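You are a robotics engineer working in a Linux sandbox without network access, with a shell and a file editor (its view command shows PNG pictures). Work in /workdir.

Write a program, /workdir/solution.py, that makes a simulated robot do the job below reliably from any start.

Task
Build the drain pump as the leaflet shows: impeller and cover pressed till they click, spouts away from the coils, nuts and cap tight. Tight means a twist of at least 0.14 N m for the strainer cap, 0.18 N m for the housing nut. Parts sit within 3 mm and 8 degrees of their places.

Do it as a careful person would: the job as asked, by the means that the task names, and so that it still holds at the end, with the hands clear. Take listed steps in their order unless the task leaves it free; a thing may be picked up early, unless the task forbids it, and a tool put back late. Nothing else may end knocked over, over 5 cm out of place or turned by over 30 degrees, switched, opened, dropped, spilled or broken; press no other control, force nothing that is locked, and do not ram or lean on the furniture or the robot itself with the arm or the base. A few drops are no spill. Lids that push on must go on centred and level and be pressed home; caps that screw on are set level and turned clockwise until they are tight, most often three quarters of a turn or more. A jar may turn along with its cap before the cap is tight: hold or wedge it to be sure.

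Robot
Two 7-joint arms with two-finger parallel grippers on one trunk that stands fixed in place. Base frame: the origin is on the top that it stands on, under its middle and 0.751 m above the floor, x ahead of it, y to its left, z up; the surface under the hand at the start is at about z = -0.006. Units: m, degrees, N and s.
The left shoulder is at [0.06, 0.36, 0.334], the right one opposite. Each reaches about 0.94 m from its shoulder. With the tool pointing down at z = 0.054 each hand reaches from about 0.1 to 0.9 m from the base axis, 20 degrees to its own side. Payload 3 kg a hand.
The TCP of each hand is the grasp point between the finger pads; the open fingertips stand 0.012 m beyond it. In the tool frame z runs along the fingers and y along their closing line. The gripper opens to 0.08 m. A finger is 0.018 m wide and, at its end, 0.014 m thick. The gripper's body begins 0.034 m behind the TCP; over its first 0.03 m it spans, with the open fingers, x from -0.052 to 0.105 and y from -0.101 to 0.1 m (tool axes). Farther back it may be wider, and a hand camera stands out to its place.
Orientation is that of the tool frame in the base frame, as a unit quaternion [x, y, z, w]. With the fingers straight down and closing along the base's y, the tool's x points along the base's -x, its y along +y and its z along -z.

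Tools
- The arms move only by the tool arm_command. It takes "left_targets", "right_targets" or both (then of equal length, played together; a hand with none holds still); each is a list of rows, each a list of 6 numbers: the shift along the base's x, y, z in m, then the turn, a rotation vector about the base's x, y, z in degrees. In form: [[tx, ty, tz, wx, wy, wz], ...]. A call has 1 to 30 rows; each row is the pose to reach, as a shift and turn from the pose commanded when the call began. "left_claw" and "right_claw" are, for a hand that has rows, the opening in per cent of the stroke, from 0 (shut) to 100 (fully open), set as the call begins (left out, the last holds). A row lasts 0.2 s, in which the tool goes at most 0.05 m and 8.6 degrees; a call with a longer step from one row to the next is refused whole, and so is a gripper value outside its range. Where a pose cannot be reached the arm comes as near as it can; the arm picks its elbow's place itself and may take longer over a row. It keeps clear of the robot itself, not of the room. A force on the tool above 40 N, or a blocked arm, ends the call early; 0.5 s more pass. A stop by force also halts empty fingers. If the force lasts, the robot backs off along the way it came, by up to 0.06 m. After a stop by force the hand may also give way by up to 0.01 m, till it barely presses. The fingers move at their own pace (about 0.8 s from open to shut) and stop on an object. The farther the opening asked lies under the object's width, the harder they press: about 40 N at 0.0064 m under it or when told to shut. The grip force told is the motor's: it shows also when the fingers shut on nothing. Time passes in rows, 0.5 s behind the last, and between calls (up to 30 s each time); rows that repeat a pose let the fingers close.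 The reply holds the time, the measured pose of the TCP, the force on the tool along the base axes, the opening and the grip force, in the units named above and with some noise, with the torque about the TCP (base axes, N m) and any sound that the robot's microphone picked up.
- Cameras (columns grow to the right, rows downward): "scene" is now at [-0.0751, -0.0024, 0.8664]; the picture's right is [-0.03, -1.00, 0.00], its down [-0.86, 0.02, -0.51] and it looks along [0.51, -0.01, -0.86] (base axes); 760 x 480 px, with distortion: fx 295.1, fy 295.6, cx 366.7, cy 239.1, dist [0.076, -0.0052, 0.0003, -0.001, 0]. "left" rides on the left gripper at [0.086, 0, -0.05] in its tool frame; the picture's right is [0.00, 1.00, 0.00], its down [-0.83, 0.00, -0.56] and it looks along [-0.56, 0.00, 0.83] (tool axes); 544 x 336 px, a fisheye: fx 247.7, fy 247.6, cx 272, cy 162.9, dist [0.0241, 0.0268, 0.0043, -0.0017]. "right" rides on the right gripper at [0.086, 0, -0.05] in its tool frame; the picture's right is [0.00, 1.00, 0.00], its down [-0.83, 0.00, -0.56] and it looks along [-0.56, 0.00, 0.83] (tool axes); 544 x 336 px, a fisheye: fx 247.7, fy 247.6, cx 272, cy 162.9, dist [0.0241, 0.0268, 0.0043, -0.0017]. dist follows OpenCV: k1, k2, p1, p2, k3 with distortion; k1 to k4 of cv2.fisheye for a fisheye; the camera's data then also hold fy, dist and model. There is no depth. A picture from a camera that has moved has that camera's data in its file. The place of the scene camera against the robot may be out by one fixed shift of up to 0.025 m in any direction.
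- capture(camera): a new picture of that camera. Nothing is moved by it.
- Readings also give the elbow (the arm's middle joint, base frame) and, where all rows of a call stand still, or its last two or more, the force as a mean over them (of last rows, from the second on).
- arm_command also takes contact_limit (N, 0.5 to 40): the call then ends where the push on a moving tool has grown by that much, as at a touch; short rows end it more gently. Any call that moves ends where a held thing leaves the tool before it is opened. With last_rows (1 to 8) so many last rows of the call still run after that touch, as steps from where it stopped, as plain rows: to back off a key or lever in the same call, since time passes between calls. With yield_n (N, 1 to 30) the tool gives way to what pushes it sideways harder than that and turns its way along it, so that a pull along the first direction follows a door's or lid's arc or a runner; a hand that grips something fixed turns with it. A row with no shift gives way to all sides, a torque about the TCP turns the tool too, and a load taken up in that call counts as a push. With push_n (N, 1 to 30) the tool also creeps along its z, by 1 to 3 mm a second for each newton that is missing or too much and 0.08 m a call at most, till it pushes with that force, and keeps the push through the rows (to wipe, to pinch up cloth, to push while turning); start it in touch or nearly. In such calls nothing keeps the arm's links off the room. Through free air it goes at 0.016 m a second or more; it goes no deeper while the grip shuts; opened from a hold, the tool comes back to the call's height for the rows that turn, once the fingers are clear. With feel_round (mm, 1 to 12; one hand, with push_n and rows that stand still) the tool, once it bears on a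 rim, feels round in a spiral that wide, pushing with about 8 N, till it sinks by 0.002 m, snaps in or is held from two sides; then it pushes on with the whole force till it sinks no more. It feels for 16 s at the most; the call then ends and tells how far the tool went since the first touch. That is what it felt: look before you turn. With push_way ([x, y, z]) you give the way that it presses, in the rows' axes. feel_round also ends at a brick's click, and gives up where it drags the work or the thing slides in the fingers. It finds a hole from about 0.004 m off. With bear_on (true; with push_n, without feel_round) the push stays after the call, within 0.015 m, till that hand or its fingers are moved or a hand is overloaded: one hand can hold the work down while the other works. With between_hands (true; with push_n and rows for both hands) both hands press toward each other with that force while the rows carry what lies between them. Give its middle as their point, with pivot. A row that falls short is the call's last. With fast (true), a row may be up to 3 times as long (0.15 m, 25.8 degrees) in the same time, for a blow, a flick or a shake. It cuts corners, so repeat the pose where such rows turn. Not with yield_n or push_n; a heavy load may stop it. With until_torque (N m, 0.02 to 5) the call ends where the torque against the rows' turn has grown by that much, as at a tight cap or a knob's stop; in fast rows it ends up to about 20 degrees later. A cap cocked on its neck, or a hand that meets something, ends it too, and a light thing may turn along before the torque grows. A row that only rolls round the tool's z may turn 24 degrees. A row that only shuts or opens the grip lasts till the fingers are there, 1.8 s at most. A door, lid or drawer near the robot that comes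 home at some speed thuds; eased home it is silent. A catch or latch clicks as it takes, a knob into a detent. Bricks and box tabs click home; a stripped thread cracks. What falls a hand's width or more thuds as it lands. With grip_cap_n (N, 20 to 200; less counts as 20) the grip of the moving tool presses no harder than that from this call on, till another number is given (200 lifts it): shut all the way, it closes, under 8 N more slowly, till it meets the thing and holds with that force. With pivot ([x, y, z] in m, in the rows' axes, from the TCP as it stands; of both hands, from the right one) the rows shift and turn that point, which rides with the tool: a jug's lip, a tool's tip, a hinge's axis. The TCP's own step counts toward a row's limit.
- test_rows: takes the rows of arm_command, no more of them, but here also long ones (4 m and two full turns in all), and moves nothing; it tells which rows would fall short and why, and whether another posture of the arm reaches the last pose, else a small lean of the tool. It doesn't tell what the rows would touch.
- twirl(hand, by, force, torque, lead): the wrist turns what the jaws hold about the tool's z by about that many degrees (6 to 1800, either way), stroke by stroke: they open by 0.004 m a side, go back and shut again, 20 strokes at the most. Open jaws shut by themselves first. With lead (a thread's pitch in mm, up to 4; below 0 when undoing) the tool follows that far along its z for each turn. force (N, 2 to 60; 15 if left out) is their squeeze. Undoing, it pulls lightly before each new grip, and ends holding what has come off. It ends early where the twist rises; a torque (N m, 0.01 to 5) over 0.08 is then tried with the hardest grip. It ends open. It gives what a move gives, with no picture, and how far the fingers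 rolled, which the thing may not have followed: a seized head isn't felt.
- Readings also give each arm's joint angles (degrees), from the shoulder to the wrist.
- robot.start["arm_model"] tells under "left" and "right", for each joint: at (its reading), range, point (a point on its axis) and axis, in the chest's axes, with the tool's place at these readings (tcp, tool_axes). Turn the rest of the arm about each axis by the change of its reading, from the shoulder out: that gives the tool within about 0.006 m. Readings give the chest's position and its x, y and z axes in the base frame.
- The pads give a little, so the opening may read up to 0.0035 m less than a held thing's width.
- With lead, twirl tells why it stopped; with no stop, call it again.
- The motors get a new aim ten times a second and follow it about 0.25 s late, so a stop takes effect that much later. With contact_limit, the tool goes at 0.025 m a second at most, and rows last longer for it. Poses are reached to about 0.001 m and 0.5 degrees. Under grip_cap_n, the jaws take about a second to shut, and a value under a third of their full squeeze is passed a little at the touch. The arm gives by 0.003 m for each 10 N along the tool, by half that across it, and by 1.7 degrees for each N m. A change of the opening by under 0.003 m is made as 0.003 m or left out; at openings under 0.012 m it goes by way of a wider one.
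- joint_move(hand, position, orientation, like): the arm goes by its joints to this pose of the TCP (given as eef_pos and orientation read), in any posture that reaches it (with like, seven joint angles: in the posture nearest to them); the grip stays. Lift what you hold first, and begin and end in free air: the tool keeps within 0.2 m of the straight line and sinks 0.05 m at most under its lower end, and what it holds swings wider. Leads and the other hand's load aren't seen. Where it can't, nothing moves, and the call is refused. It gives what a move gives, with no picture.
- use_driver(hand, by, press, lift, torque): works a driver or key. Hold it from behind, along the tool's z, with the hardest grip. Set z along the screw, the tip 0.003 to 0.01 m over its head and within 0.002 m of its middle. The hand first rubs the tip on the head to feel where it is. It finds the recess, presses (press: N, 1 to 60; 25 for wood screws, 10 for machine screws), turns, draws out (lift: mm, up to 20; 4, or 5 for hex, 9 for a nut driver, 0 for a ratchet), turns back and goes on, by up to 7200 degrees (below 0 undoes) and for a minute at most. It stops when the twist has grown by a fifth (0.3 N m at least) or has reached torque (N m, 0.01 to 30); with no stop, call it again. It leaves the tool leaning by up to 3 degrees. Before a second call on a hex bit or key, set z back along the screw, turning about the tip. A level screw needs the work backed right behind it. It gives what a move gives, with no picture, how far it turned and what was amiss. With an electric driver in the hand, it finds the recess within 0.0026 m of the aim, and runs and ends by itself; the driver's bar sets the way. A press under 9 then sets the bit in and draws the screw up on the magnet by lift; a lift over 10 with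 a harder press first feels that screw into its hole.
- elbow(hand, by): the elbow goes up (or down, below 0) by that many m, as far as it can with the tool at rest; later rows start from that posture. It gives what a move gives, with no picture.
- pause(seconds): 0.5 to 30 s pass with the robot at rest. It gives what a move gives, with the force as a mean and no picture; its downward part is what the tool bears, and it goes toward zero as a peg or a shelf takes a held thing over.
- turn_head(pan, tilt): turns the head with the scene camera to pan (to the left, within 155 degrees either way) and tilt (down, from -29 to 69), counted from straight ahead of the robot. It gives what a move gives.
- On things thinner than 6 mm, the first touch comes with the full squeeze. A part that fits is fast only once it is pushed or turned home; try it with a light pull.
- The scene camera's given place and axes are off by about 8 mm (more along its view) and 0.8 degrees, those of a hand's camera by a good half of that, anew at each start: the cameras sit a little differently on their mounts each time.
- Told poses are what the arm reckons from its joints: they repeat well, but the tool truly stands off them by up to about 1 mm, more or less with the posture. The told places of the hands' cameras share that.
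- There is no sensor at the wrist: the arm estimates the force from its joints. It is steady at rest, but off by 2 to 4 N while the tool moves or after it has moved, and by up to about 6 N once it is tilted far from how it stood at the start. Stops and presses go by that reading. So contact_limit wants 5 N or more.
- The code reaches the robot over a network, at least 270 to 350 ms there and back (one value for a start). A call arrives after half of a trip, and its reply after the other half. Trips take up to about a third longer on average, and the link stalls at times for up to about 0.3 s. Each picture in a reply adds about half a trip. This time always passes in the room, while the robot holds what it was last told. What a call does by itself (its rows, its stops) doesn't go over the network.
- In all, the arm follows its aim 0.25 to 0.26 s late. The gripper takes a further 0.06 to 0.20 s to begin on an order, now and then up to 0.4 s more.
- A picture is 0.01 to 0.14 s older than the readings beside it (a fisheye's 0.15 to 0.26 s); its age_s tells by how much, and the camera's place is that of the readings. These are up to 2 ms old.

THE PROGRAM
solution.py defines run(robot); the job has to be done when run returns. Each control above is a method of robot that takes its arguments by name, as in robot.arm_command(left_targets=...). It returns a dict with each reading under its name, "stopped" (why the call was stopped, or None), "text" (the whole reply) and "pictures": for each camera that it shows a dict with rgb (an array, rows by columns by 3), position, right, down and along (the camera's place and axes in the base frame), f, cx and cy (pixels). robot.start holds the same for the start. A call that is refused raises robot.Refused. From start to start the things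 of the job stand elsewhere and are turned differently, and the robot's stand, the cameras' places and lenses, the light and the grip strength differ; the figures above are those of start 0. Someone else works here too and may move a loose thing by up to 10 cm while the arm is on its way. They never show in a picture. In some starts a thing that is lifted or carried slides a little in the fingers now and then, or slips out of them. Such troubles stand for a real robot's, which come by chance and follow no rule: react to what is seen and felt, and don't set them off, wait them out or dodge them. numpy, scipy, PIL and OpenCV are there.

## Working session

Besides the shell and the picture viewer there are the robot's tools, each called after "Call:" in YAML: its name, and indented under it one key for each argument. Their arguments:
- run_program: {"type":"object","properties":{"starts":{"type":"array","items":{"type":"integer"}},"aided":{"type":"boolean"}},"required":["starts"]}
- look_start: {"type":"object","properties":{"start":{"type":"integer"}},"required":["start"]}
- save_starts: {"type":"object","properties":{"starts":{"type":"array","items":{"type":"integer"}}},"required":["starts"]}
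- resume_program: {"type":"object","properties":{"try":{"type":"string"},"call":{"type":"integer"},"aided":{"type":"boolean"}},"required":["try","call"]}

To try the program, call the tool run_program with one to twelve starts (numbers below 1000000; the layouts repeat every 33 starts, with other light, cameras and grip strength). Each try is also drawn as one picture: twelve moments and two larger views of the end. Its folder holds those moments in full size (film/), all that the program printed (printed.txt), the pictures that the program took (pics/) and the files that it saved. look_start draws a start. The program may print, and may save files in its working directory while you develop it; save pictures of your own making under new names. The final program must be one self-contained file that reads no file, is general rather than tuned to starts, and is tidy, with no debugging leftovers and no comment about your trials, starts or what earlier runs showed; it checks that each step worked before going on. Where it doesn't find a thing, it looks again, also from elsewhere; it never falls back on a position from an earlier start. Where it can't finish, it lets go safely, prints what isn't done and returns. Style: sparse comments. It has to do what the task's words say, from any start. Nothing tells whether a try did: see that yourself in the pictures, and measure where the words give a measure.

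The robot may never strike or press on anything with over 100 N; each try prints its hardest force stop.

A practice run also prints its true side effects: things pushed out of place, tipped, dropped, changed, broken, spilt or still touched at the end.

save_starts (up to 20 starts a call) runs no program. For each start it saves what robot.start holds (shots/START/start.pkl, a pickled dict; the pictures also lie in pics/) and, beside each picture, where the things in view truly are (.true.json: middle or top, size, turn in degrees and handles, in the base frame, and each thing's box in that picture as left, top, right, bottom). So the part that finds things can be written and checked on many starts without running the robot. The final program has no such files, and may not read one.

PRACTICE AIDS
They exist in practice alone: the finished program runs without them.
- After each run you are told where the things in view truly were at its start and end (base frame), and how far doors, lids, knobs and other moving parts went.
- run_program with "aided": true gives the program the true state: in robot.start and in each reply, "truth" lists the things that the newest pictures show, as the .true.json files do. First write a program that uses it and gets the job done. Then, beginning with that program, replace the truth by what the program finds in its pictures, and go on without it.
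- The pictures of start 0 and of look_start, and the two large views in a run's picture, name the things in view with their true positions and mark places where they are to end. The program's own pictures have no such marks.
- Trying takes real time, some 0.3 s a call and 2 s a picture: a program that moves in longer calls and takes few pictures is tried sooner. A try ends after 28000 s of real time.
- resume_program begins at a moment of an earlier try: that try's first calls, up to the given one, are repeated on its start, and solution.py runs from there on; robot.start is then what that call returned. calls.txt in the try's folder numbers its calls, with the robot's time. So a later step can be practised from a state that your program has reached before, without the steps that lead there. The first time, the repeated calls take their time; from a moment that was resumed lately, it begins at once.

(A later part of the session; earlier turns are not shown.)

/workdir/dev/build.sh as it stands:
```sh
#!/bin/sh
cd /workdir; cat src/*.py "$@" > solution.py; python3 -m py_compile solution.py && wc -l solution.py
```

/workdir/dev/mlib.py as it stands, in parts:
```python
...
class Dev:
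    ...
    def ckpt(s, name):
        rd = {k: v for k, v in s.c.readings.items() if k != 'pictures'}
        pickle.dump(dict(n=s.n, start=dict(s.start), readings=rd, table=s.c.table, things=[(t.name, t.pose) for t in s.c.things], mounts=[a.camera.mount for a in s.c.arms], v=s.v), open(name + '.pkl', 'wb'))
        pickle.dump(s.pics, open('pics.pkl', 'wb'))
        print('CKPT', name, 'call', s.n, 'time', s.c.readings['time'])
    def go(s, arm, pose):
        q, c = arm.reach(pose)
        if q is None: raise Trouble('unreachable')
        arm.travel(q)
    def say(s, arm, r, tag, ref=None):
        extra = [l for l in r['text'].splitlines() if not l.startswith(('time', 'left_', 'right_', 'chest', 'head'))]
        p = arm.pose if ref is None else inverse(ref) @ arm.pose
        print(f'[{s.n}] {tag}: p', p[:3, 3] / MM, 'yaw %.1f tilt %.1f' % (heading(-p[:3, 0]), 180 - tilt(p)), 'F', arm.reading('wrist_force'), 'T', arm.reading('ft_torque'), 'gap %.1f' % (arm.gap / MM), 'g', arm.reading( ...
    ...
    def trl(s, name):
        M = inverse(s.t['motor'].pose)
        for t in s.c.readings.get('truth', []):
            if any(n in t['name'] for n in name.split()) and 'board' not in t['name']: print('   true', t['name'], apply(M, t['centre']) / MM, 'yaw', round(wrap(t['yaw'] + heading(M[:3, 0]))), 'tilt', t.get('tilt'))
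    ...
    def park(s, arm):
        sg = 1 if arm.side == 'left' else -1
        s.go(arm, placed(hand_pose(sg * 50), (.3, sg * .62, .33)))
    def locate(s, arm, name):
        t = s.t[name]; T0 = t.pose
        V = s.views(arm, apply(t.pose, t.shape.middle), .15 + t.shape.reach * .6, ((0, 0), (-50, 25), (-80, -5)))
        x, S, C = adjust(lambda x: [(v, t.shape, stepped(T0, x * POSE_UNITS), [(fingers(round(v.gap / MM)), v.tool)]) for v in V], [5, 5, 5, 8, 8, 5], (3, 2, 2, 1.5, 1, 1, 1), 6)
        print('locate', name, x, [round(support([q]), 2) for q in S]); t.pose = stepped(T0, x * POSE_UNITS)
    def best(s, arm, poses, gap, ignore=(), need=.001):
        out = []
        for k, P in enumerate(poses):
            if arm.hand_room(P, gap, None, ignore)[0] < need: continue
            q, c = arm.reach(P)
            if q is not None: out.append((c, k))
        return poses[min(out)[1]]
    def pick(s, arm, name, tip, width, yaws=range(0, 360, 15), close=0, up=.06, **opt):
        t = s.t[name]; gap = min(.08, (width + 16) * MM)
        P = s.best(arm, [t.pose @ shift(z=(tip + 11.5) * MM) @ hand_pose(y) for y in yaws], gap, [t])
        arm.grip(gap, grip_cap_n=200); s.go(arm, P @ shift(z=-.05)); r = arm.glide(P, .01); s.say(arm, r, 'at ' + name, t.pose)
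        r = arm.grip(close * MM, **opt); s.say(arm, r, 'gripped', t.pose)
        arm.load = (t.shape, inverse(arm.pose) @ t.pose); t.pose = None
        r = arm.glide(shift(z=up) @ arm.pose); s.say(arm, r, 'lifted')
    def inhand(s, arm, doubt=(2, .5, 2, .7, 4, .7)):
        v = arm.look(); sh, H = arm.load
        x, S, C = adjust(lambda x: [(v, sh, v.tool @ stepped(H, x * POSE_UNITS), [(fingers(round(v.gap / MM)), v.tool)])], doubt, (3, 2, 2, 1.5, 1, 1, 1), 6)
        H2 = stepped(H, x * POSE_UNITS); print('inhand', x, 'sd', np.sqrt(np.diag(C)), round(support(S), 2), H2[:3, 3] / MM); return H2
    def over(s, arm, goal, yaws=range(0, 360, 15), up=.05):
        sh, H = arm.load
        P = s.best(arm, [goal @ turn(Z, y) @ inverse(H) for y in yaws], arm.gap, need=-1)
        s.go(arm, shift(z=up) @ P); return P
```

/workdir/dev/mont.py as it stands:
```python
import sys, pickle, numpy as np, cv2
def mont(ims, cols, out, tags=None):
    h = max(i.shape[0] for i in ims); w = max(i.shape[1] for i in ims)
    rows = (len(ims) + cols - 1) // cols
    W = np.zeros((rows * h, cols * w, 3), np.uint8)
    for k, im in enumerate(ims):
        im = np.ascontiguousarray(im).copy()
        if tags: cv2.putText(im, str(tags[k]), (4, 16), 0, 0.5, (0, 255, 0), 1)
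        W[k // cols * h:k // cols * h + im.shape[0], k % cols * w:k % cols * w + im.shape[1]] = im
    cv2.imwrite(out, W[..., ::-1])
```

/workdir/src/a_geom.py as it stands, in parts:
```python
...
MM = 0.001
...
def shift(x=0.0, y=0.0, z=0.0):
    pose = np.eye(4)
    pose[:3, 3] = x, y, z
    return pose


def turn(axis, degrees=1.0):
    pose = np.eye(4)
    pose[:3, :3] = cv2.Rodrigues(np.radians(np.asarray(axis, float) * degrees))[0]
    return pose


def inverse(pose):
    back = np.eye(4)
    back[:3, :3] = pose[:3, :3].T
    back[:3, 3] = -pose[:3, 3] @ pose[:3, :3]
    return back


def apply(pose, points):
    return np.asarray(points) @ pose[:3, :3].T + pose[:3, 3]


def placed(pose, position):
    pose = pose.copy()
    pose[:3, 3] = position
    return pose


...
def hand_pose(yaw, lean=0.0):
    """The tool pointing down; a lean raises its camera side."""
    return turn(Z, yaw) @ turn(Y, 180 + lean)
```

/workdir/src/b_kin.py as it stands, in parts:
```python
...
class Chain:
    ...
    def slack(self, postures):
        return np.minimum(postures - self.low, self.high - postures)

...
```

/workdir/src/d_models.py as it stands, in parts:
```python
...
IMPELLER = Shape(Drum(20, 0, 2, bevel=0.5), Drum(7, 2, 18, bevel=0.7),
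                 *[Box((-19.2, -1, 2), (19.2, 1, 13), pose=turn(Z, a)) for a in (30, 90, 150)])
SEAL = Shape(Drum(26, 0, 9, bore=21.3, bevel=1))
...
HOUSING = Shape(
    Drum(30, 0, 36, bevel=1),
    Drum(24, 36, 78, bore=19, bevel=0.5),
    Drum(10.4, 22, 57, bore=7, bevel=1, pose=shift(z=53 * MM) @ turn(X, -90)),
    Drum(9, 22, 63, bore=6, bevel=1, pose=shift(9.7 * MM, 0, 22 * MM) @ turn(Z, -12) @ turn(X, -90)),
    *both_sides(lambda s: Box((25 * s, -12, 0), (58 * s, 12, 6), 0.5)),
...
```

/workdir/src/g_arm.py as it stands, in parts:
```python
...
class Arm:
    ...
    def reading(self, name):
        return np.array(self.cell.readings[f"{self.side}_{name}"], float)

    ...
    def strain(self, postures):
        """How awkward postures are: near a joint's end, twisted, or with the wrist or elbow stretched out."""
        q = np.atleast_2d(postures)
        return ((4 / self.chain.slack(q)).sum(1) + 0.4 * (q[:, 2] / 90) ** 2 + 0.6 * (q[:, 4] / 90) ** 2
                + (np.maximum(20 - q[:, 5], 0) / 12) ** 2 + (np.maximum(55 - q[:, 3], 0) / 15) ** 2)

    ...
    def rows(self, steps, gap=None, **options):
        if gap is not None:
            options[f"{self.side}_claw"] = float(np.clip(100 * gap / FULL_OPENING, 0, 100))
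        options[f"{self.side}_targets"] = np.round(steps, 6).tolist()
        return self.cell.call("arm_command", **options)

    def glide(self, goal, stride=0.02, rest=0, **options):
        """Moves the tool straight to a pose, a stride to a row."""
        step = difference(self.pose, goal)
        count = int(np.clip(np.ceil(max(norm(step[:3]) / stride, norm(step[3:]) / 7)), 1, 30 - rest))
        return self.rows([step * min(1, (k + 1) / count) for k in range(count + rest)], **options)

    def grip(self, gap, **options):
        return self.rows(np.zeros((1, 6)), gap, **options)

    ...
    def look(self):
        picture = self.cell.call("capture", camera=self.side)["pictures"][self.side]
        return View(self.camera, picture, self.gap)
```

```bash
cd /workdir; cat runs/010_start24/printed.txt | tr -s ' ' | sed 's/\. / /g' | cut -c1-170 | head -130
```

```text
r 0.19 b -41 yaw -5 lean 43 cost 0.7 [ 35 7 8 158 -4 57 0.] [ 35 11 7 162 -5 50 1.]
 glide err [ 0.24 0.43 -0.5 0.06 -0.09 0.18] [ 33 11 8 162 -6 50 2.] None
r 0.20 b 10 yaw -3 lean 16 cost 4.7 [ 50 -76 -96 172 -82 86 48.] [ 52 -74 -107 172 -92 82 49.]
 refused [ -6 -20 7 162 4 38 -3.] [ 50 -76 -96 172 -82 86 48.] it found no way there; nothing moved
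 refused [ 20 -47 -42 168 -38 60 21.] [ 50 -76 -96 172 -82 86 48.] it found no way there; nothing moved
 refused [ 36 -63 -70 170 -61 75 36.] [ 50 -76 -96 172 -82 86 48.] it found no way there; nothing moved
 refused [ 36 -63 -70 170 -61 75 36.] [ 43 -70 -83 171 -72 80 42.] it found no way there; nothing moved
 trouble joint_move was refused: it found no way there; nothing moved
r 0.28 b -61 yaw 29 lean 25 cost 0.8 [ 34 3 21 159 13 42 12.] [ 35 10 21 161 12 34 13.]
 glide err [-0.18 0.85 0.4 -0.54 -0.07 -0.12] [ 34 10 21 161 12 33 12.] None
r 0.32 b 1 yaw -13 lean 28 cost 0.6 [-11 11 11 147 -9 50 -3.] [-11 15 10 150 -12 44 -1.]
 glide err [ 0.57 0.53 1.3 -0.05 -0.09 -0.03] [-10 15 10 150 -12 44 -2.] None
r 0.16 b 36 yaw -23 lean 27 cost 3.3 [ 37 -67 -95 171 -74 87 36.] [ 38 -65 -105 172 -83 84 37.]
 refused [ -6 -20 7 162 4 38 -3.] [ 37 -67 -95 171 -74 87 36.] it found no way there; nothing moved
 refused [ 17 -44 -45 166 -36 63 18.] [ 37 -67 -95 171 -74 87 36.] it found no way there; nothing moved
 refused [ 25 -52 -68 169 -53 72 25.] [ 37 -67 -95 171 -74 87 36.] it found no way there; nothing moved
 refused [ 25 -52 -68 169 -53 72 25.] [ 31 -59 -81 170 -63 80 30.] it found no way there; nothing moved
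 trouble joint_move was refused: it found no way there; nothing moved
r 0.25 b 9 yaw 25 lean 32 cost 0.7 [ 0 5 -15 158 15 49 6.] [ 1 10 -13 160 20 42 2.]
 glide err [ 0.16 -0.48 0.4 0.36 -0.01 -0.38] [ 0 10 -12 160 20 42 3.] None
r 0.26 b 19 yaw -14 lean 31 cost 0.7 [ 1 5 -16 157 -5 49 -6.] [ 1 11 -16 160 -4 41 -7.]
 glide err [-0.35 0.05 0.5 -0.02 0.05 0.14] [ -0 10 -15 160 -4 41 -7.] None
r 0.30 b -29 yaw 15 lean 27 cost 0.6 [ 1 7 24 153 3 46 9.] [ 2 13 22 156 0 38 11.]
 glide err [ 0.36 0.16 0.6 -0.22 -0.01 0.09] [ 3 13 22 156 1 38 11.] None
r 0.30 b 21 yaw -2 lean 46 cost 0.6 [-11 21 -8 136 2 69 -3.] [-11 22 -8 141 3 63 -3.]
 glide err [ 0.57 -0.62 0.4 0.09 0.13 -0.21] [-12 22 -8 141 2 63 -3.] None
r 0.30 b -61 yaw 8 lean 11 cost 1.0 [ 22 -2 39 166 6 27 3.] [ 23 9 33 165 -14 19 17.]
 glide err [ 0.46 0.09 -0.3 -0.03 -0.05 -0.18] [ 26 9 29 166 -12 18 15.] None
r 0.29 b 35 yaw -1 lean 8 cost 1.3 [-29 -3 -6 169 -1 22 0.] [-29 7 -5 169 2 12 -3.]
 glide err [-0.43 0.04 -0.1 0.01 0.33 0.07] [-25 7 -8 169 4 13 -3.] None
r 0.31 b -41 yaw -29 lean 31 cost 0.7 [ 41 10 6 149 -16 51 -9.] [ 40 14 5 152 -19 44 -7.]
 glide err [ 0.4 -0.05 -0.2 -0 0.23 0.12] [ 39 14 6 151 -20 44 -7.] None
r 0.26 b 29 yaw 23 lean 43 cost 0.7 [-38 14 1 147 11 62 6.] [-37 17 2 151 13 55 5.]
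 glide err [ 0.97 1.1 -0.3 0.01 0.05 0.04] [-38 17 2 150 13 55 5.] None
r 0.26 b -66 yaw -17 lean 40 cost 0.8 [ 63 12 8 149 -11 59 -3.] [ 63 15 7 153 -13 52 -2.]
 glide err [ 0.13 0.21 0.5 -0.13 0.26 0.01] [ 60 15 9 153 -14 52 -1.] None
r 0.21 b -56 yaw -19 lean 36 cost 0.9 [ 35 3 26 163 -11 51 -3.] [ 35 9 24 165 -19 44 2.]
 glide err [ 0.73 0.49 -0.2 0.07 0.37 0.18] [ 35 9 23 165 -18 44 1.] None
r 0.26 b -40 yaw 8 lean 45 cost 0.7 [ 32 16 4 144 3 65 3.] [ 32 18 5 149 3 58 3.]
 glide err [-0.15 0.72 -0.4 -0.03 -0.01 0.17] [ 31 18 6 149 2 58 3.] None
r 0.29 b -52 yaw -18 lean 28 cost 0.7 [ 52 7 4 153 -10 48 -6.] [ 52 12 3 155 -12 41 -4.]
 glide err [-0.11 -0.29 0 0.15 -0.07 0.08] [ 49 12 6 155 -13 41 -3.] None
r 0.33 b -66 yaw -26 lean 13 cost 0.8 [ 41 4 25 159 -14 31 -12.] [ 42 12 21 158 -26 25 -4.]
 glide err [-0.47 0.25 0.8 0.05 -0.07 0.08] [ 42 11 21 158 -25 25 -4.] None
r 0.18 b 7 yaw -22 lean 36 cost 1.6 [-81 -2 83 167 -9 49 -6.] [-70 15 60 168 -36 47 13.]
 glide err [ 0.83 -0.02 -0.1 0.24 0.4 -0.23] [-68 15 60 167 -36 48 13.] None
r 0.21 b -41 yaw -3 lean 35 cost 0.8 [ 25 2 17 163 -2 50 0.] [ 24 8 16 166 -6 42 3.]
 glide err [ 0.16 0.85 -0.1 -0.28 0.14 0.03] [ 21 8 19 166 -6 42 3.] None
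r 0.25 b 18 yaw -8 lean 38 cost 0.6 [ -9 9 -6 153 -3 56 -3.] [ -9 13 -6 156 -3 49 -3.]
 glide err [ 0.31 -0.6 0.4 -0.15 -0.34 -0.42] [ -8 13 -6 156 -3 48 -4.] None
r 0.32 b 8 yaw 16 lean 41 cost 0.6 [-17 19 4 136 7 65 6.] [-16 22 4 140 7 59 6.]
 glide err [-0.41 -0.08 -0.1 0.07 -0.07 0.13] [-16 22 3 140 8 59 5.] None
r 0.25 b 28 yaw 0 lean 36 cost 0.6 [-28 8 -0 154 0 54 0.] [-28 12 -0 157 0 47 -0.]
 glide err [-0.32 -0.31 0.3 -0.1 0.13 -0.51] [-27 12 -1 157 0 47 -0.] None
r 0.23 b 10 yaw 16 lean 15 cost 2.4 [-80 -33 86 170 59 49 -27.] [-97 -28 106 169 66 39 -31.]
 glide err [ 0.64 0.1 0.4 -0.06 -0.01 0.33] [-99 -24 106 169 62 35 -29.] None
r 0.21 b 36 yaw 12 lean 33 cost 0.9 [-55 0 15 164 6 48 3.] [-54 7 14 167 5 39 4.]
 glide err [-0.11 0.09 0.5 -0.1 -0.13 -0.08] [-51 6 11 167 6 39 3.] None
r 0.23 b -57 yaw 26 lean 21 cost 1.5 [ 45 -5 8 170 15 35 9.] [ 46 4 9 171 19 25 7.]
 glide err [ 0.71 -0.37 -0.1 0.06 0.43 0.12] [ 44 4 11 170 19 26 7.] None
r 0.17 b 38 yaw -8 lean 39 cost 1.0 [ 7 2 -41 165 -2 52 -3.] [ 7 9 -38 168 5 44 -8.]
 glide err [-0.11 0.07 0.3 -0.13 0.1 0.02] [ 5 9 -37 168 5 44 -8.] None
r 0.26 b -47 yaw 0 lean 20 cost 0.9 [ 45 -2 2 166 0 36 0.] [ 45 6 2 167 -0 27 0.]
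 glide err [-0.17 -0.43 -0.2 0.05 0.07 0.02] [ 42 6 4 167 -1 27 1.] None
r 0.13 b -31 yaw -13 lean 51 cost 0.8 [ 29 8 8 163 -7 60 0.] [ 29 12 7 167 -9 52 2.]
 glide err [ 0.18 -0.22 0.7 -0.52 -0.05 0.09] [ 28 11 7 167 -9 52 1.] None
r 0.28 b -38 yaw 24 lean 11 cost 1.3 [ 24 -4 14 169 13 25 12.] [ 24 6 14 169 11 15 13.]
 glide err [ 0.17 1.1 -0.5 -0.25 0.13 -0 ] [ 22 6 16 169 12 15 12.] None
r 0.13 b -58 yaw -14 lean 52 cost 0.9 [ 57 9 7 162 -7 61 0.] [ 57 13 6 166 -10 53 1.]
 glide err [ 0.46 0.39 0.2 0.01 -0.03 -0.32] [ 57 13 6 166 -10 53 1.] None
r 0.30 b -15 yaw 8 lean 42 cost 0.6 [ -1 18 14 140 -0 64 6.] [ -1 20 13 144 -1 58 6.]
 glide err [ 0.39 -0.27 -0.2 -0.29 0.02 -0.11] [ -0 20 13 144 -0 58 6.] None
r 0.24 b -46 yaw 6 lean 41 cost 0.7 [ 35 11 8 151 1 59 3.] [ 35 14 8 155 1 52 3.]
 glide err [-0.27 -0.17 0.7 0.01 0.13 0.08] [ 33 14 10 155 0 52 4.] None
r 0.30 b 3 yaw -13 lean 31 cost 0.5 [ -8 10 8 148 -8 52 -3.] [ -8 15 7 151 -10 46 -2.]
 glide err [-0.46 -0.54 -0.1 0.1 0.03 -0.06] [ -8 14 7 151 -10 46 -2.] None
r 0.29 b -65 yaw 28 lean 4 cost 2.0 [ -7 -23 88 168 61 30 -15.] [-35 -21 119 165 72 23 -24.]
 glide err [0.29 0.73 0.5 0.26 0.35 0.07] [-38 -19 121 165 69 21 -22.] None
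r 0.24 b 8 yaw 7 lean 28 cost 1.1 [-68 1 58 163 2 44 3.] [-66 12 51 165 -14 36 15.]
 glide err [ 0.82 -0.24 0.3 -0.02 0.02 -0.13] [-67 12 51 165 -15 36 15.] None
r 0.22 b 34 yaw 18 lean 50 cost 0.7 [-41 15 -1 149 9 66 3.] [-40 17 0 153 10 59 2.]
 glide err [-0.11 0.09 0.7 0.06 0.01 0.06] [-40 17 -0 153 10 59 2.] None
r 0.26 b 18 yaw -29 lean 49 cost 0.6 [ -9 18 1 143 -15 67 -6.] [ -9 20 0 147 -17 61 -5.]
 glide err [ 0.15 -1.11 0.7 0.1 -0.33 0.07] [ -9 20 -1 148 -17 61 -5.] None
r 0.28 b -9 yaw -28 lean 32 cost 0.7 [ -7 8 22 154 -18 50 -6.] [ -7 13 19 156 -24 44 -2.]
 glide err [-0.94 0.27 0.2 -0.08 0.05 0.06] [ -8 13 20 156 -24 44 -2.] None
r 0.22 b 24 yaw -29 lean 16 cost 2.7 [ 49 -45 -89 170 -70 61 24.] [ 57 -43 -103 169 -79 55 28.]
 refused [ -7 -20 7 162 4 38 -3.] [ 49 -45 -89 170 -70 61 24.] it found no way there; nothing moved
 refused [ 19 -32 -38 166 -32 49 10.] [ 49 -45 -89 170 -70 61 24.] it found no way there; nothing moved
 refused [ 32 -37 -61 168 -49 53 16.] [ 49 -45 -89 170 -70 61 24.] it found no way there; nothing moved
 refused [ 39 -38 -73 169 -57 54 18.] [ 49 -45 -89 170 -70 61 24.] it found no way there; nothing moved
 trouble joint_move was refused: it found no way there; nothing moved
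r 0.28 b -53 yaw -7 lean 7 cost 1.9 [-18 -21 86 168 49 29 -39.] [-52 -17 122 167 56 19 -45.]
 glide err [ 0.62 0.37 -0.1 -0.05 -0.37 -0.07] [-57 -15 126 167 51 17 -41.] None
r 0.20 b 22 yaw -25 lean 22 cost 2.7 [ 52 -45 -89 170 -65 65 27.] [ 59 -42 -102 170 -74 58 30.]
 refused [ -7 -20 7 162 4 38 -3.] [ 52 -45 -89 170 -65 65 27.] it found no way there; nothing moved
 refused [ 21 -32 -39 166 -29 51 11.] [ 52 -45 -89 170 -65 65 27.] it found no way there; nothing moved
 refused [ 34 -37 -62 168 -46 56 18.] [ 52 -45 -89 170 -65 65 27.] it found no way there; nothing moved
 refused [ 42 -38 -73 170 -53 58 21.] [ 52 -45 -89 170 -65 65 27.] it found no way there; nothing moved
 trouble joint_move was refused: it found no way there; nothing moved
r 0.32 b -13 yaw -23 lean 6 cost 1.1 [-24 -1 37 167 -5 20 -18.] [-22 11 27 164 -34 14 3.]
 glide err [-0.13 -1.02 0 0.05 -0.05 -0.1 ] [-20 10 26 164 -34 14 3.] None
r 0.26 b -3 yaw -29 lean 9 cost 2.4 [ 73 -26 -85 169 -60 37 15.] [ 100 -20 -113 167 -68 27 21.]
 refused [ -6 -20 7 162 4 38 -3.] [ 73 -26 -85 169 -60 37 15.] it found no way there; nothing moved
 refused [ 31 -22 -36 166 -27 37 6.] [ 73 -26 -85 169 -60 37 15.] it found no way there; nothing moved
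 refused [ 50 -23 -57 168 -41 36 9.] [ 73 -26 -85 169 -60 37 15.] it found no way there; nothing moved
 refused [ 62 -25 -73 169 -53 37 14.] [ 73 -26 -85 169 -60 37 15.] it found no way there; nothing moved
 trouble joint_move was refused: it found no way there; nothing moved
r 0.19 b -23 yaw -0 lean 29 cost 1.6 [ -2 -6 27 171 4 43 -3.] [ -4 3 25 173 -3 33 2.]
 glide err [ 0.16 0.12 0.2 -0.34 -0.08 0.1 ] [ -2 3 24 173 -2 33 1.] None
```

```bash
cd /workdir && python3 - <<'E'
p='src/g_arm.py'; s=open(p).read()
s=s.replace('''        return ((4 / self.chain.slack(q)).sum(1) + 0.4 * (q[:, 2] / 90) ** 2 + 0.6 * (q[:, 4] / 90) ** 2
''','''        return ((4 / self.chain.slack(q)).sum(1) + (q[:, 2] / 60) ** 2 + 0.6 * (q[:, 4] / 90) ** 2
                + 9 * (q[:, 3] > 158) * (np.abs(q[:, 4]) > 45)
''')
open(p,'w').write(s)
p='dev/mlib.py'; s=open(p).read()
s=s.replace("close=0, up=.06, **opt)","close=0, up=.06, lean=0, **opt)").replace("t.pose @ shift(z=(tip + 11.5) * MM) @ hand_pose(y) for","t.pose @ shift(z=tip * MM) @ hand_pose(y, lean) @ shift(z=-.0115) for")
s=s.replace("if not l.startswith(('time', 'left_', 'right_', 'chest', 'head'))]","if not l.startswith(('time', 'left_', 'right_', 'chest', 'head')) and 'joints allow' not in l]; extra = [l.split('; the commanded')[0].replace('the force on the tool changed by as much as was asked', 'touch') for l in extra]")
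s=s.replace("arm.grip(gap, grip_cap_n=200)","arm.grip(gap, grip_cap_n=200)")
s+='''    def put(d, a, name, z, up, width, yaws=range(0, 360, 15), deeper=4, at=np.eye(4), keep=False, limit=6):
        M = d.v['motor_' + a.side]; sh, H = a.load; H[1, 3] = 0
        P = d.over(a, M @ at @ shift(z=z * MM), yaws, up * MM); d.inhand(a); d.trl(name.rstrip('12'))
        r = a.glide(shift(z=-deeper * MM) @ P, .004, contact_limit=limit); d.say(a, r, 'down', M); print('   part', (inverse(M) @ a.pose @ H)[:3, 3] / MM)
        a.look(); d.trl(name.rstrip('12'))
        d.t[name].pose = a.pose @ H; a.load = None
        if keep: return
        r = a.grip(min(.08, (width + 10) * MM)); d.say(a, r, 'open', M)
        r = a.glide(shift(z=.05) @ a.pose); a.look(); d.trl(name.rstrip('12'))
'''
open('dev/mlib.py','w').write(s)
E
cat > dev/m2.py <<'E'
def run(robot):
    d = Dev(robot, '/workdir/dev/c1.pkl'); a = d.L; M = d.v['motor_left']
    d.pick(a, 'rotor', 45, 12); d.put(a, 'rotor', 21, 55, 12)
    d.pick(a, 'bearing', 6, 32, lean=14); d.put(a, 'bearing', 59.5, 42, 32)
    d.ckpt('c2')
    d.pick(a, 'impeller', 4, 38.4, yaws=range(0, 360, 60)); d.put(a, 'impeller', 75, 28, 40, deeper=0)
    d.ckpt('c3')
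    a.grip(0)
    P = placed(a.pose, apply(M, (0, 0, .0935 + .0115)))
    r = a.glide(shift(z=-.002) @ P, .004, contact_limit=6); d.say(a, r, 'touch', M)
    for k in range(14):
        r = a.rows([[0, 0, -.0015, 0, 0, 0]] * 3); d.say(a, r, 'press', M)
        if r['stopped'] or a.reading('wrist_force')[2] > 33: break
    a.glide(shift(z=.05) @ a.pose); a.look(); d.trl('impeller rotor bearing')
    d.ckpt('c4')
E
dev/build.sh dev/mlib.py dev/m2.py
```

```text
948 solution.py
```

Call:
resume_program:
  try: "runs/006_start24"
  call: 75
  aided: true

```text
start 24: the program ran to its end; ended at 210 s after 53 calls; force stops 0; side effects: none; picture: runs/011_start24/film.png
truly, at the start (base frame, m): pump motor middle [0.286, -0.199, 0.037], turned -129.0 degrees; magnet rotor middle [0.423, 0.193, 0.03], turned -109.0 degrees; brass bearing middle [0.172, 0.083, 0.003], turned -73.0 degrees; red pump seal middle [0.211, 0.024, 0.01], turned 84.0 degrees; pump housing middle [0.477, -0.394, 0.044], turned 3.0 degrees; blue strainer middle [0.353, -0.023, 0.03], turned -162.0 degrees; white impeller middle [0.448, -0.031, 0.014], turned 158.0 degrees; strainer cap middle [0.35, -0.412, 0.02], turned -88.0 degrees; housing nut middle [0.252, -0.514, 0.016], turned -88.0 degrees; housing nut middle [0.237, -0.562, 0.008], turned -61.0 degrees; yellow terminal cover middle [0.269, 0.103, 0.014], turned 178.0 degrees; pump leaflet middle [0.653, -0.142, 0.13], turned -83.0 degrees; housing board middle [0.361, -0.458, 0.001], turned -80.0 degrees; rotor board middle [0.329, 0.051, 0.007], turned -88.0 degrees
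truly, at the end (base frame, m): pump motor middle [0.286, -0.199, 0.037], turned -129.0 degrees; brass bearing middle [0.296, -0.207, 0.063], turned -70.0 degrees; red pump seal middle [0.211, 0.024, 0.01], turned 84.0 degrees; pump housing middle [0.477, -0.394, 0.044], turned 3.0 degrees; blue strainer middle [0.353, -0.023, 0.03], turned -162.0 degrees; white impeller middle [0.295, -0.207, 0.08], turned 127.0 degrees; strainer cap middle [0.35, -0.412, 0.02], turned -88.0 degrees; housing nut middle [0.252, -0.514, 0.016], turned -88.0 degrees; housing nut middle [0.237, -0.562, 0.008], turned -61.0 degrees; yellow terminal cover middle [0.269, 0.103, 0.014], turned 178.0 degrees; rotor board middle [0.329, 0.051, 0.007], turned -88.0 degrees; housing board middle [0.361, -0.458, 0.001], turned -80.0 degrees; pump leaflet middle [0.653, -0.142, 0.13], turned -83.0 degrees
mpeller: p [-0.84 -1.27 16.09] yaw -179.9 tilt 0.1 F [-0.7 -1.2 -0.2] T [-0.06  0.18  0.22] gap 54.2 g 0.1 []
[104] gripped: p [-0.61 -1.28 15.99] yaw -179.9 tilt 0.3 F [-0.5 -1.8 -0.8] T [-0.02  0.09  0.05] gap 33.6 g 29.7 []
[105] lifted: p [449.  -28.9  81.1] yaw -23.4 tilt 1.1 F [-0.1 -0.9 -0.9] T [ 0.05  0.05 -0.08] gap 33.6 g 30.0 []
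inhand [-0.64 -0.28 -0.33 -0.05 -3.57 -0.1 ] sd [0.44 0.13 0.29 0.53 0.91 0.51] 0.38 [ 0.06 -0.28 15.65]
   true white impeller [  0.55  -0.47 112.  ] yaw -103 tilt 1
[109] down: p [ 0.1   0.48 91.8 ] yaw 75.0 tilt 0.4 F [ 0.6 -0.7  1.7] T [-0.21  0.33  0.03] gap 33.6 g 29.5 []
   part [-0.12 -0.08 75.81]
   true white impeller [-0.22 -1.1  85.  ] yaw -103 tilt 1
[111] open: p [-0.    0.14 91.6 ] yaw 75.0 tilt 0.4 F [ 0.7 -0.5 -0.2] T [-0.2   0.31  0.03] gap 49.7 g 0.0 []
   true white impeller [-0.08  0.31 85.  ] yaw -104 tilt 0
CKPT c3 call 113 time 187.4
[115] touch: p [ -0.17   0.18 106.2 ] yaw 75.0 tilt 0.4 F [-0.1 -2.   1.5] T [0.07 0.19 0.11] gap 0.0 g 23.3 ['stopped in row 10 (left hand): touch']
[116] press: p [  0.14   0.43 106.1 ] yaw 75.0 tilt 0.4 F [-0.5 -1.6  4.9] T [0.09 0.21 0.11] gap 0.0 g 23.6 []
[117] press: p [  0.67   0.74 106.  ] yaw 75.0 tilt 0.4 F [-0.8 -0.6  7.2] T [0.12 0.23 0.02] gap 0.0 g 23.9 []
[118] press: p [  0.61   0.81 105.9 ] yaw 75.0 tilt 0.3 F [-2.2  0.2 11.1] T [0.14 0.26 0.02] gap 0.0 g 23.2 []
[119] press: p [  0.61   0.81 105.8 ] yaw 75.0 tilt 0.3 F [-2.5  1.  13.2] T [0.16 0.28 0.03] gap 0.0 g 23.2 []
[120] press: p [  0.62   0.95 105.8 ] yaw 75.0 tilt 0.3 F [-2.9  2.  15.3] T [0.18 0.28 0.03] gap 0.0 g 23.5 []
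[121] press: p [  0.83   0.86 105.6 ] yaw 75.0 tilt 0.4 F [-2.2  2.4 18.7] T [0.2  0.27 0.03] gap 0.0 g 24.2 []
[122] press: p [  0.64   0.45 105.  ] yaw 75.0 tilt 0.3 F [-4.3  4.5 20.3] T [0.33 0.27 0.03] gap 0.0 g 23.4 ['heard: snap']
[123] press: p [  0.74   0.66 105.  ] yaw 75.0 tilt 0.3 F [-4.6  5.6 24.2] T [0.37 0.28 0.04] gap 0.0 g 23.2 []
[124] press: p [  0.9    0.93 105.1 ] yaw 75.0 tilt 0.3 F [-5.   6.4 26.3] T [0.39 0.3  0.04] gap 0.0 g 23.0 []
[125] press: p [  0.97   0.85 105.  ] yaw 75.0 tilt 0.6 F [-4.3  5.1 29.2] T [0.39 0.3  0.03] gap 0.0 g 23.7 []
[126] press: p [  1.42   1.09 105.1 ] yaw 75.0 tilt 0.6 F [-5.   6.9 33.4] T [0.44 0.31 0.04] gap 0.0 g 23.3 []
   true magnet rotor [ 0.55 -0.47 53.  ] yaw -30 tilt 0
   true brass bearing [-0.08  0.31 66.  ] yaw 59 tilt 0
   true white impeller [ 0.55 -0.47 83.  ] yaw -104 tilt 0
CKPT c4 call 128 time 209.5
```

```bash
cd /workdir && cat runs/011_start24/printed.txt | tr -s ' ' | cut -c1-220 | tail -n +11 | head -30
```

```text
[91] at bearing: p [ 2.72 1.84 17.05] yaw 29.7 tilt 14.1 F [ 0.7 -0.9 -0.8] T [ 0.12 0.32 -0.07] gap 47.9 g 0.0 []
[92] gripped: p [ 2.62 1.87 17.15] yaw 29.7 tilt 14.1 F [ 0.8 -1. -0.8] T [ 0.11 0.32 -0.07] gap 31.1 g 30.4 []
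[93] lifted: p [174.1 80.7 74.1] yaw -42.8 tilt 14.5 F [-1.4 -0.6 -1.7] T [ 0.12 0.21 -0.22] gap 31.1 g 30.1 []
inhand [-0.4 -0.05 0.21 0.07 -1.53 0.02] sd [0.42 0.1 0.28 0.59 0.77 0.69] 0.74 [-1.46 -0.05 17.62]
 true brass bearing [ 0.55 -0.47 108. ] yaw 59 tilt 2
[96] down: p [ 0.25 3.14 78.8 ] yaw 89.7 tilt 13.9 F [-1.6 -0.8 0.8] T [ 0.02 0.05 -0.01] gap 31.1 g 29.8 ['stopped in row 12 (left hand): touch']
 part [ 0.29 0. 61.64]
 true brass bearing [ 0.55 -0.47 67. ] yaw 59 tilt 2
[98] open: p [ 0.12 3.3 78.69] yaw 89.5 tilt 14.4 F [-1.4 -0.6 0.1] T [-0.01 0.01 0. ] gap 42.3 g 0.0 []
 true brass bearing [ 0.55 -0.47 66. ] yaw 59 tilt 0
CKPT c2 call 100 time 168.7
[103] at impeller: p [-0.84 -1.27 16.09] yaw -179.9 tilt 0.1 F [-0.7 -1.2 -0.2] T [-0.06 0.18 0.22] gap 54.2 g 0.1 []
[104] gripped: p [-0.61 -1.28 15.99] yaw -179.9 tilt 0.3 F [-0.5 -1.8 -0.8] T [-0.02 0.09 0.05] gap 33.6 g 29.7 []
[105] lifted: p [449. -28.9 81.1] yaw -23.4 tilt 1.1 F [-0.1 -0.9 -0.9] T [ 0.05 0.05 -0.08] gap 33.6 g 30.0 []
inhand [-0.64 -0.28 -0.33 -0.05 -3.57 -0.1 ] sd [0.44 0.13 0.29 0.53 0.91 0.51] 0.38 [ 0.06 -0.28 15.65]
 true white impeller [ 0.55 -0.47 112. ] yaw -103 tilt 1
[109] down: p [ 0.1 0.48 91.8 ] yaw 75.0 tilt 0.4 F [ 0.6 -0.7 1.7] T [-0.21 0.33 0.03] gap 33.6 g 29.5 []
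 part [-0.12 -0.08 75.81]
 true white impeller [-0.22 -1.1 85. ] yaw -103 tilt 1
[111] open: p [-0. 0.14 91.6 ] yaw 75.0 tilt 0.4 F [ 0.7 -0.5 -0.2] T [-0.2 0.31 0.03] gap 49.7 g 0.0 []
 true white impeller [-0.08 0.31 85. ] yaw -104 tilt 0
CKPT c3 call 113 time 187.4
[115] touch: p [ -0.17 0.18 106.2 ] yaw 75.0 tilt 0.4 F [-0.1 -2. 1.5] T [0.07 0.19 0.11] gap 0.0 g 23.3 ['stopped in row 10 (left hand): touch']
[116] press: p [ 0.14 0.43 106.1 ] yaw 75.0 tilt 0.4 F [-0.5 -1.6 4.9] T [0.09 0.21 0.11] gap 0.0 g 23.6 []
[117] press: p [ 0.67 0.74 106. ] yaw 75.0 tilt 0.4 F [-0.8 -0.6 7.2] T [0.12 0.23 0.02] gap 0.0 g 23.9 []
[118] press: p [ 0.61 0.81 105.9 ] yaw 75.0 tilt 0.3 F [-2.2 0.2 11.1] T [0.14 0.26 0.02] gap 0.0 g 23.2 []
[119] press: p [ 0.61 0.81 105.8 ] yaw 75.0 tilt 0.3 F [-2.5 1. 13.2] T [0.16 0.28 0.03] gap 0.0 g 23.2 []
[120] press: p [ 0.62 0.95 105.8 ] yaw 75.0 tilt 0.3 F [-2.9 2. 15.3] T [0.18 0.28 0.03] gap 0.0 g 23.5 []
[121] press: p [ 0.83 0.86 105.6 ] yaw 75.0 tilt 0.4 F [-2.2 2.4 18.7] T [0.2 0.27 0.03] gap 0.0 g 24.2 []
[122] press: p [ 0.64 0.45 105. ] yaw 75.0 tilt 0.3 F [-4.3 4.5 20.3] T [0.33 0.27 0.03] gap 0.0 g 23.4 ['heard: snap']
```

```bash
cd /workdir && cp runs/011_start24/c[234].pkl dev/ && sed -i 's/for a in (30, 90, 150)/for a in (0, 60, 120)/' src/d_models.py && cat > dev/m3.py <<'E'
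def run(robot):
    d = Dev(robot, '/workdir/dev/c4.pkl'); a = d.L; M = d.v['motor_left']
    d.pick(a, 'seal', 2, 52, close=48); d.put(a, 'seal', 60, 42, 52, deeper=0)
    d.ckpt('c5')
    d.park(a); a = d.R; M = d.v['motor_right']
    d.pick(a, 'housing', 60, 48, yaws=(90, 270), lean=0, up=.1)
    print(a.load[1].round(3))
    H = d.inhand(a, (2, .5, 2, 2, 4, 4)); a.load = (HOUSING, H)
    G = placed(turn(Z, -30), (.47, -.16, d.c.table + .001)) 
    P = d.over(a, G, up=.04); r = a.glide(P, .004, contact_limit=6); d.say(a, r, 'staged'); d.t['housing'].pose = a.pose @ H; a.load = None
    a.grip(.064); a.glide(shift(z=.06) @ a.pose); d.park(a)
    d.locate(d.L, 'housing')
    d.ckpt('c6')
E
dev/build.sh dev/mlib.py dev/m3.py; cat > dev/showpics.py <<'E'
import sys, pickle; sys.path.insert(0, '/workdir/dev')
from mont import mont
P = pickle.load(open(sys.argv[1] + '/pics.pkl', 'rb'))
ids = [int(x) for x in sys.argv[2:]] or range(len(P))
print([p[0] for p in P])
mont([P[i][2]['rgb'][::-1, ::-1][:, 72:472] for i in ids], 3, '/workdir/v/a.png', [P[i][0] for i in ids])
E
```

```text
946 solution.py
```

Call:
resume_program:
  try: "runs/011_start24"
  call: 128
  aided: true

```text
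start 24: the program ran to its end; ended at 265 s after 31 calls; force stops 0; side effects: none; picture: runs/012_start24/film.png
truly, at the start (base frame, m): pump motor middle [0.286, -0.199, 0.037], turned -129.0 degrees; magnet rotor middle [0.423, 0.193, 0.03], turned -109.0 degrees; brass bearing middle [0.172, 0.083, 0.003], turned -73.0 degrees; red pump seal middle [0.211, 0.024, 0.01], turned 84.0 degrees; pump housing middle [0.477, -0.394, 0.044], turned 3.0 degrees; blue strainer middle [0.353, -0.023, 0.03], turned -162.0 degrees; white impeller middle [0.448, -0.031, 0.014], turned 158.0 degrees; strainer cap middle [0.35, -0.412, 0.02], turned -88.0 degrees; housing nut middle [0.252, -0.514, 0.016], turned -88.0 degrees; housing nut middle [0.237, -0.562, 0.008], turned -61.0 degrees; yellow terminal cover middle [0.269, 0.103, 0.014], turned 178.0 degrees; pump leaflet middle [0.653, -0.142, 0.13], turned -83.0 degrees; housing board middle [0.361, -0.458, 0.001], turned -80.0 degrees; rotor board middle [0.329, 0.051, 0.007], turned -88.0 degrees
truly, at the end (base frame, m): pump motor middle [0.286, -0.199, 0.037], turned -129.0 degrees; brass bearing middle [0.296, -0.207, 0.063], turned -70.0 degrees; red pump seal middle [0.208, 0.025, 0.009], turned 77.0 degrees; pump housing middle [0.462, -0.145, 0.036], turned 29.0 degrees; blue strainer middle [0.353, -0.023, 0.03], turned -162.0 degrees; white impeller middle [0.295, -0.207, 0.08], turned 127.0 degrees; strainer cap middle [0.35, -0.412, 0.02], turned -88.0 degrees; housing nut middle [0.252, -0.514, 0.016], turned -88.0 degrees; housing nut middle [0.237, -0.562, 0.008], turned -61.0 degrees; yellow terminal cover middle [0.269, 0.103, 0.014], turned 178.0 degrees; pump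 leaflet middle [0.653, -0.142, 0.13], turned -83.0 degrees; rotor board middle [0.329, 0.051, 0.007], turned -88.0 degrees; housing board middle [0.361, -0.458, 0.001], turned -80.0 degrees
[131] at seal: p [-0.37 -0.29 12.93] yaw 165.0 tilt 0.5 F [-0.9  0.   0.5] T [-0.12  0.2   0.11] gap 68.3 g 0.1 []
[132] gripped: p [-0.2  -0.08 13.73] yaw 165.0 tilt 0.5 F [-0.6 -0.2  1.2] T [-0.09  0.18  0.03] gap 48.3 g 0.3 []
[133] lifted: p [211.1  24.3  78.2] yaw -110.9 tilt 0.6 F [ 0.5 -0.1  0.3] T [-0.04  0.24  0.11] gap 48.3 g 0.6 []
inhand [-0.93 -0.41 -0.42 -0.26  0.29 -0.  ] sd [0.81 0.22 0.54 0.5  0.59 0.7 ] 0.19 [-0.85 -0.41 13.32]
   true red pump seal [-124.99 -214.09   12.  ] yaw -154 tilt 17
[137] down: p [-0.16  0.33 73.4 ] yaw 15.0 tilt 0.5 F [-0.5 -0.6  0.2] T [-0.03  0.08  0.19] gap 48.3 g 0.1 []
   part [-0.33  0.27 59.67]
   true red pump seal [-124.99 -214.09   12.  ] yaw -154 tilt 17
[139] open: p [-0.17  0.19 73.6 ] yaw 15.0 tilt 0.5 F [-0.5 -0.6  0.1] T [-0.01  0.09  0.18] gap 62.3 g 0.1 []
   true red pump seal [-124.99 -214.09   12.  ] yaw -154 tilt 17
CKPT c5 call 141 time 229.2
[145] at housing: p [ 0.2  -0.32 71.07] yaw 90.0 tilt 0.3 F [-0.7 -0.7  0.3] T [0.14 0.03 0.11] gap 64.0 g 0.1 []
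[146] gripped: p [ 0.22 -0.31 70.87] yaw 89.9 tilt 0.2 F [-0.6 -0.9  0.6] T [0.18 0.08 0.13] gap 47.9 g 29.6 []
[147] lifted: p [ 481.5 -411.5  176.1] yaw 93.9 tilt 6.1 F [ 0.2 -2.1 -1.7] T [ 0.13  0.05 -0.05] gap 47.9 g 30.2 []
[[-0.   -1.   -0.   -0.  ]
 [-1.    0.    0.   -0.  ]
 [-0.    0.   -1.    0.07]
 [ 0.    0.    0.    1.  ]]
inhand [-0.27  0.35 -0.76 -0.36 -0.14 -0.02] sd [0.1  0.07 0.14 0.08 0.12 0.1 ] 0.71 [-0.57  0.26 70.11]
[150] staged: p [ 470.2 -160.3   68.6] yaw 119.9 tilt 0.4 F [-1.5 -0.5  3.5] T [-0.01  0.38  0.1 ] gap 47.9 g 30.0 []
locate housing [ 0.13  0.56 -1.75  0.46  0.1  -0.87] [0.61, 0.58, 0.6]
CKPT c6 call 159 time 264.6
```

```bash
cd /workdir && cat runs/012_start24/printed.txt | tr -s ' ' | cut -c1-220 | head -12; python3 dev/showpics.py runs/012_start24 0 1 2 3
```

```text
[131] at seal: p [-0.37 -0.29 12.93] yaw 165.0 tilt 0.5 F [-0.9 0. 0.5] T [-0.12 0.2 0.11] gap 68.3 g 0.1 []
[132] gripped: p [-0.2 -0.08 13.73] yaw 165.0 tilt 0.5 F [-0.6 -0.2 1.2] T [-0.09 0.18 0.03] gap 48.3 g 0.3 []
[133] lifted: p [211.1 24.3 78.2] yaw -110.9 tilt 0.6 F [ 0.5 -0.1 0.3] T [-0.04 0.24 0.11] gap 48.3 g 0.6 []
inhand [-0.93 -0.41 -0.42 -0.26 0.29 -0. ] sd [0.81 0.22 0.54 0.5 0.59 0.7 ] 0.19 [-0.85 -0.41 13.32]
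 true red pump seal [-124.99 -214.09 12. ] yaw -154 tilt 17
[137] down: p [-0.16 0.33 73.4 ] yaw 15.0 tilt 0.5 F [-0.5 -0.6 0.2] T [-0.03 0.08 0.19] gap 48.3 g 0.1 []
 part [-0.33 0.27 59.67]
 true red pump seal [-124.99 -214.09 12. ] yaw -154 tilt 17
[139] open: p [-0.17 0.19 73.6 ] yaw 15.0 tilt 0.5 F [-0.5 -0.6 0.1] T [-0.01 0.09 0.18] gap 62.3 g 0.1 []
 true red pump seal [-124.99 -214.09 12. ] yaw -154 tilt 17
CKPT c5 call 141 time 229.2
[145] at housing: p [ 0.2 -0.32 71.07] yaw 90.0 tilt 0.3 F [-0.7 -0.7 0.3] T [0.14 0.03 0.11] gap 64.0 g 0.1 []
[136, 138, 141, 148, 155, 157, 159]
```

View /workdir/v/a.png

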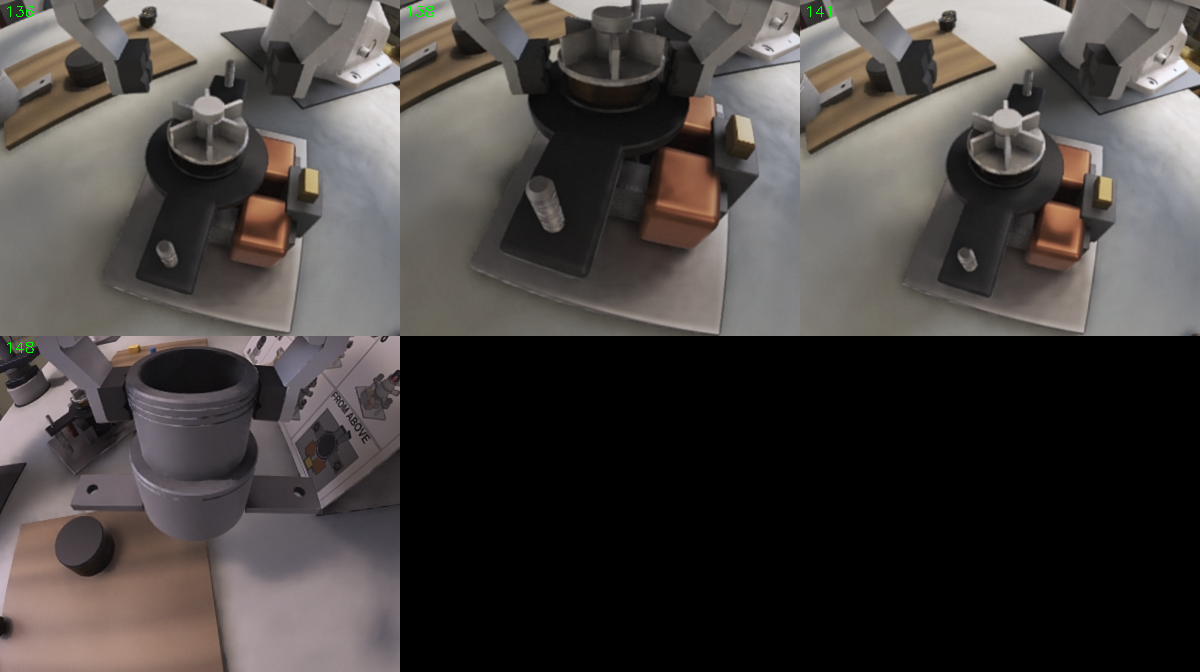

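```bash
cd /workdir && cat > dev/m3.py <<'E'
def run(robot):
    d = Dev(robot, '/workdir/dev/c4.pkl'); a = d.L; M = d.v['motor_left']; t = d.t['seal']
    P = d.best(a, [t.pose @ shift(z=12.5 * MM) @ hand_pose(y) for y in range(0, 360, 15)], .068, [t])
    a.grip(.068); d.go(a, P @ shift(z=-.05)); a.glide(P, .01); a.look()
    for g in (48, 44, 40, 34):
        r = a.rows(np.zeros((3, 6)), g * MM); d.say(a, r, 'g', t.pose); a.look()
    r = a.rows(np.zeros((3, 6)), 42 * MM); d.say(a, r, 'g', t.pose)
    a.load = (t.shape, inverse(a.pose) @ t.pose); t.pose = None
    r = a.glide(shift(z=.06) @ a.pose, .01); d.say(a, r, 'lifted'); a.look()
    d.put(a, 'seal', 60, 42, 52, deeper=0)
    d.ckpt('c5')
E
dev/build.sh dev/mlib.py dev/m3.py
```

```text
944 solution.py
```

Call:
resume_program:
  try: "runs/011_start24"
  call: 128
  aided: true

```text
start 24: the program ran to its end; ended at 240 s after 23 calls; force stops 0; side effects: none; picture: runs/013_start24/film.png
truly, at the start (base frame, m): pump motor middle [0.286, -0.199, 0.037], turned -129.0 degrees; magnet rotor middle [0.423, 0.193, 0.03], turned -109.0 degrees; brass bearing middle [0.172, 0.083, 0.003], turned -73.0 degrees; red pump seal middle [0.211, 0.024, 0.01], turned 84.0 degrees; pump housing middle [0.477, -0.394, 0.044], turned 3.0 degrees; blue strainer middle [0.353, -0.023, 0.03], turned -162.0 degrees; white impeller middle [0.448, -0.031, 0.014], turned 158.0 degrees; strainer cap middle [0.35, -0.412, 0.02], turned -88.0 degrees; housing nut middle [0.252, -0.514, 0.016], turned -88.0 degrees; housing nut middle [0.237, -0.562, 0.008], turned -61.0 degrees; yellow terminal cover middle [0.269, 0.103, 0.014], turned 178.0 degrees; pump leaflet middle [0.653, -0.142, 0.13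], turned -83.0 degrees; housing board middle [0.361, -0.458, 0.001], turned -80.0 degrees; rotor board middle [0.329, 0.051, 0.007], turned -88.0 degrees
truly, at the end (base frame, m): pump motor middle [0.286, -0.199, 0.037], turned -129.0 degrees; brass bearing middle [0.296, -0.207, 0.063], turned -70.0 degrees; red pump seal middle [0.211, 0.025, 0.01], turned 81.0 degrees; pump housing middle [0.477, -0.394, 0.044], turned 3.0 degrees; blue strainer middle [0.352, -0.023, 0.03], turned -162.0 degrees; white impeller middle [0.295, -0.207, 0.08], turned 127.0 degrees; strainer cap middle [0.35, -0.412, 0.02], turned -88.0 degrees; housing nut middle [0.252, -0.514, 0.016], turned -88.0 degrees; housing nut middle [0.237, -0.562, 0.008], turned -61.0 degrees; yellow terminal cover middle [0.268, 0.103, 0.014], turned 177.0 degrees; rotor board middle [0.327, 0.051, 0.007], turned -88.0 degrees; housing board middle [0.361, -0.458, 0.001], turned -80.0 degrees; pump leaflet middle [0.653, -0.142, 0.13], turned -83.0 degrees
[133] g: p [-0.11  0.04 12.83] yaw 164.9 tilt 0.4 F [-0.9 -0.1  0.6] T [-0.22  0.21  0.04] gap 46.5 g 2.0 []
[135] g: p [-0.11  0.04 12.73] yaw 164.9 tilt 0.4 F [-0.9  0.1  1. ] T [-0.22  0.21  0.05] gap 44.4 g 2.1 []
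[137] g: p [-0.11  0.04 12.73] yaw 164.9 tilt 0.4 F [-0.9 -0.1  0.7] T [-0.2   0.21  0.05] gap 40.3 g 1.2 []
[139] g: p [-0.12  0.14 12.74] yaw 164.9 tilt 0.4 F [-0.9  0.   0.8] T [-0.22  0.22  0.05] gap 32.5 g 2.6 []
[141] g: p [-0.11  0.04 12.73] yaw 164.9 tilt 0.4 F [-0.9  0.   0.8] T [-0.21  0.21  0.05] gap 42.0 g 1.0 []
[142] lifted: p [210.9  24.5  77.8] yaw -111.0 tilt 0.1 F [-0.1 -1.7  0.3] T [-0.02  0.29 -0.11] gap 41.6 g 0.0 []
inhand [ 0.77  0.24  1.11  0.17  0.53 -0.  ] sd [0.76 0.2  0.54 0.47 0.59 0.7 ] 0.22 [ 0.85  0.24 13.85]
   true red pump seal [-126.88 -211.75   13.  ] yaw -150 tilt 0
[147] down: p [ 0.08 -0.12 72.9 ] yaw 14.9 tilt 0.1 F [-0.1 -1.  -1. ] T [-0.08  0.21 -0.03] gap 41.6 g 0.1 []
   part [ 0.03 -0.14 60.17]
   true red pump seal [-126.88 -211.75   13.  ] yaw -150 tilt 0
[149] open: p [-0.05  0.04 72.9 ] yaw 14.9 tilt 0.1 F [ 0.  -1.1 -0.9] T [-0.09  0.21 -0.04] gap 61.6 g 0.2 []
   true red pump seal [-126.88 -211.75   13.  ] yaw -150 tilt 0
CKPT c5 call 151 time 239.3
```

```bash
cd /workdir && python3 dev/showpics.py runs/013_start24
```

```text
[132, 134, 136, 138, 140, 143, 146, 148, 151]
```

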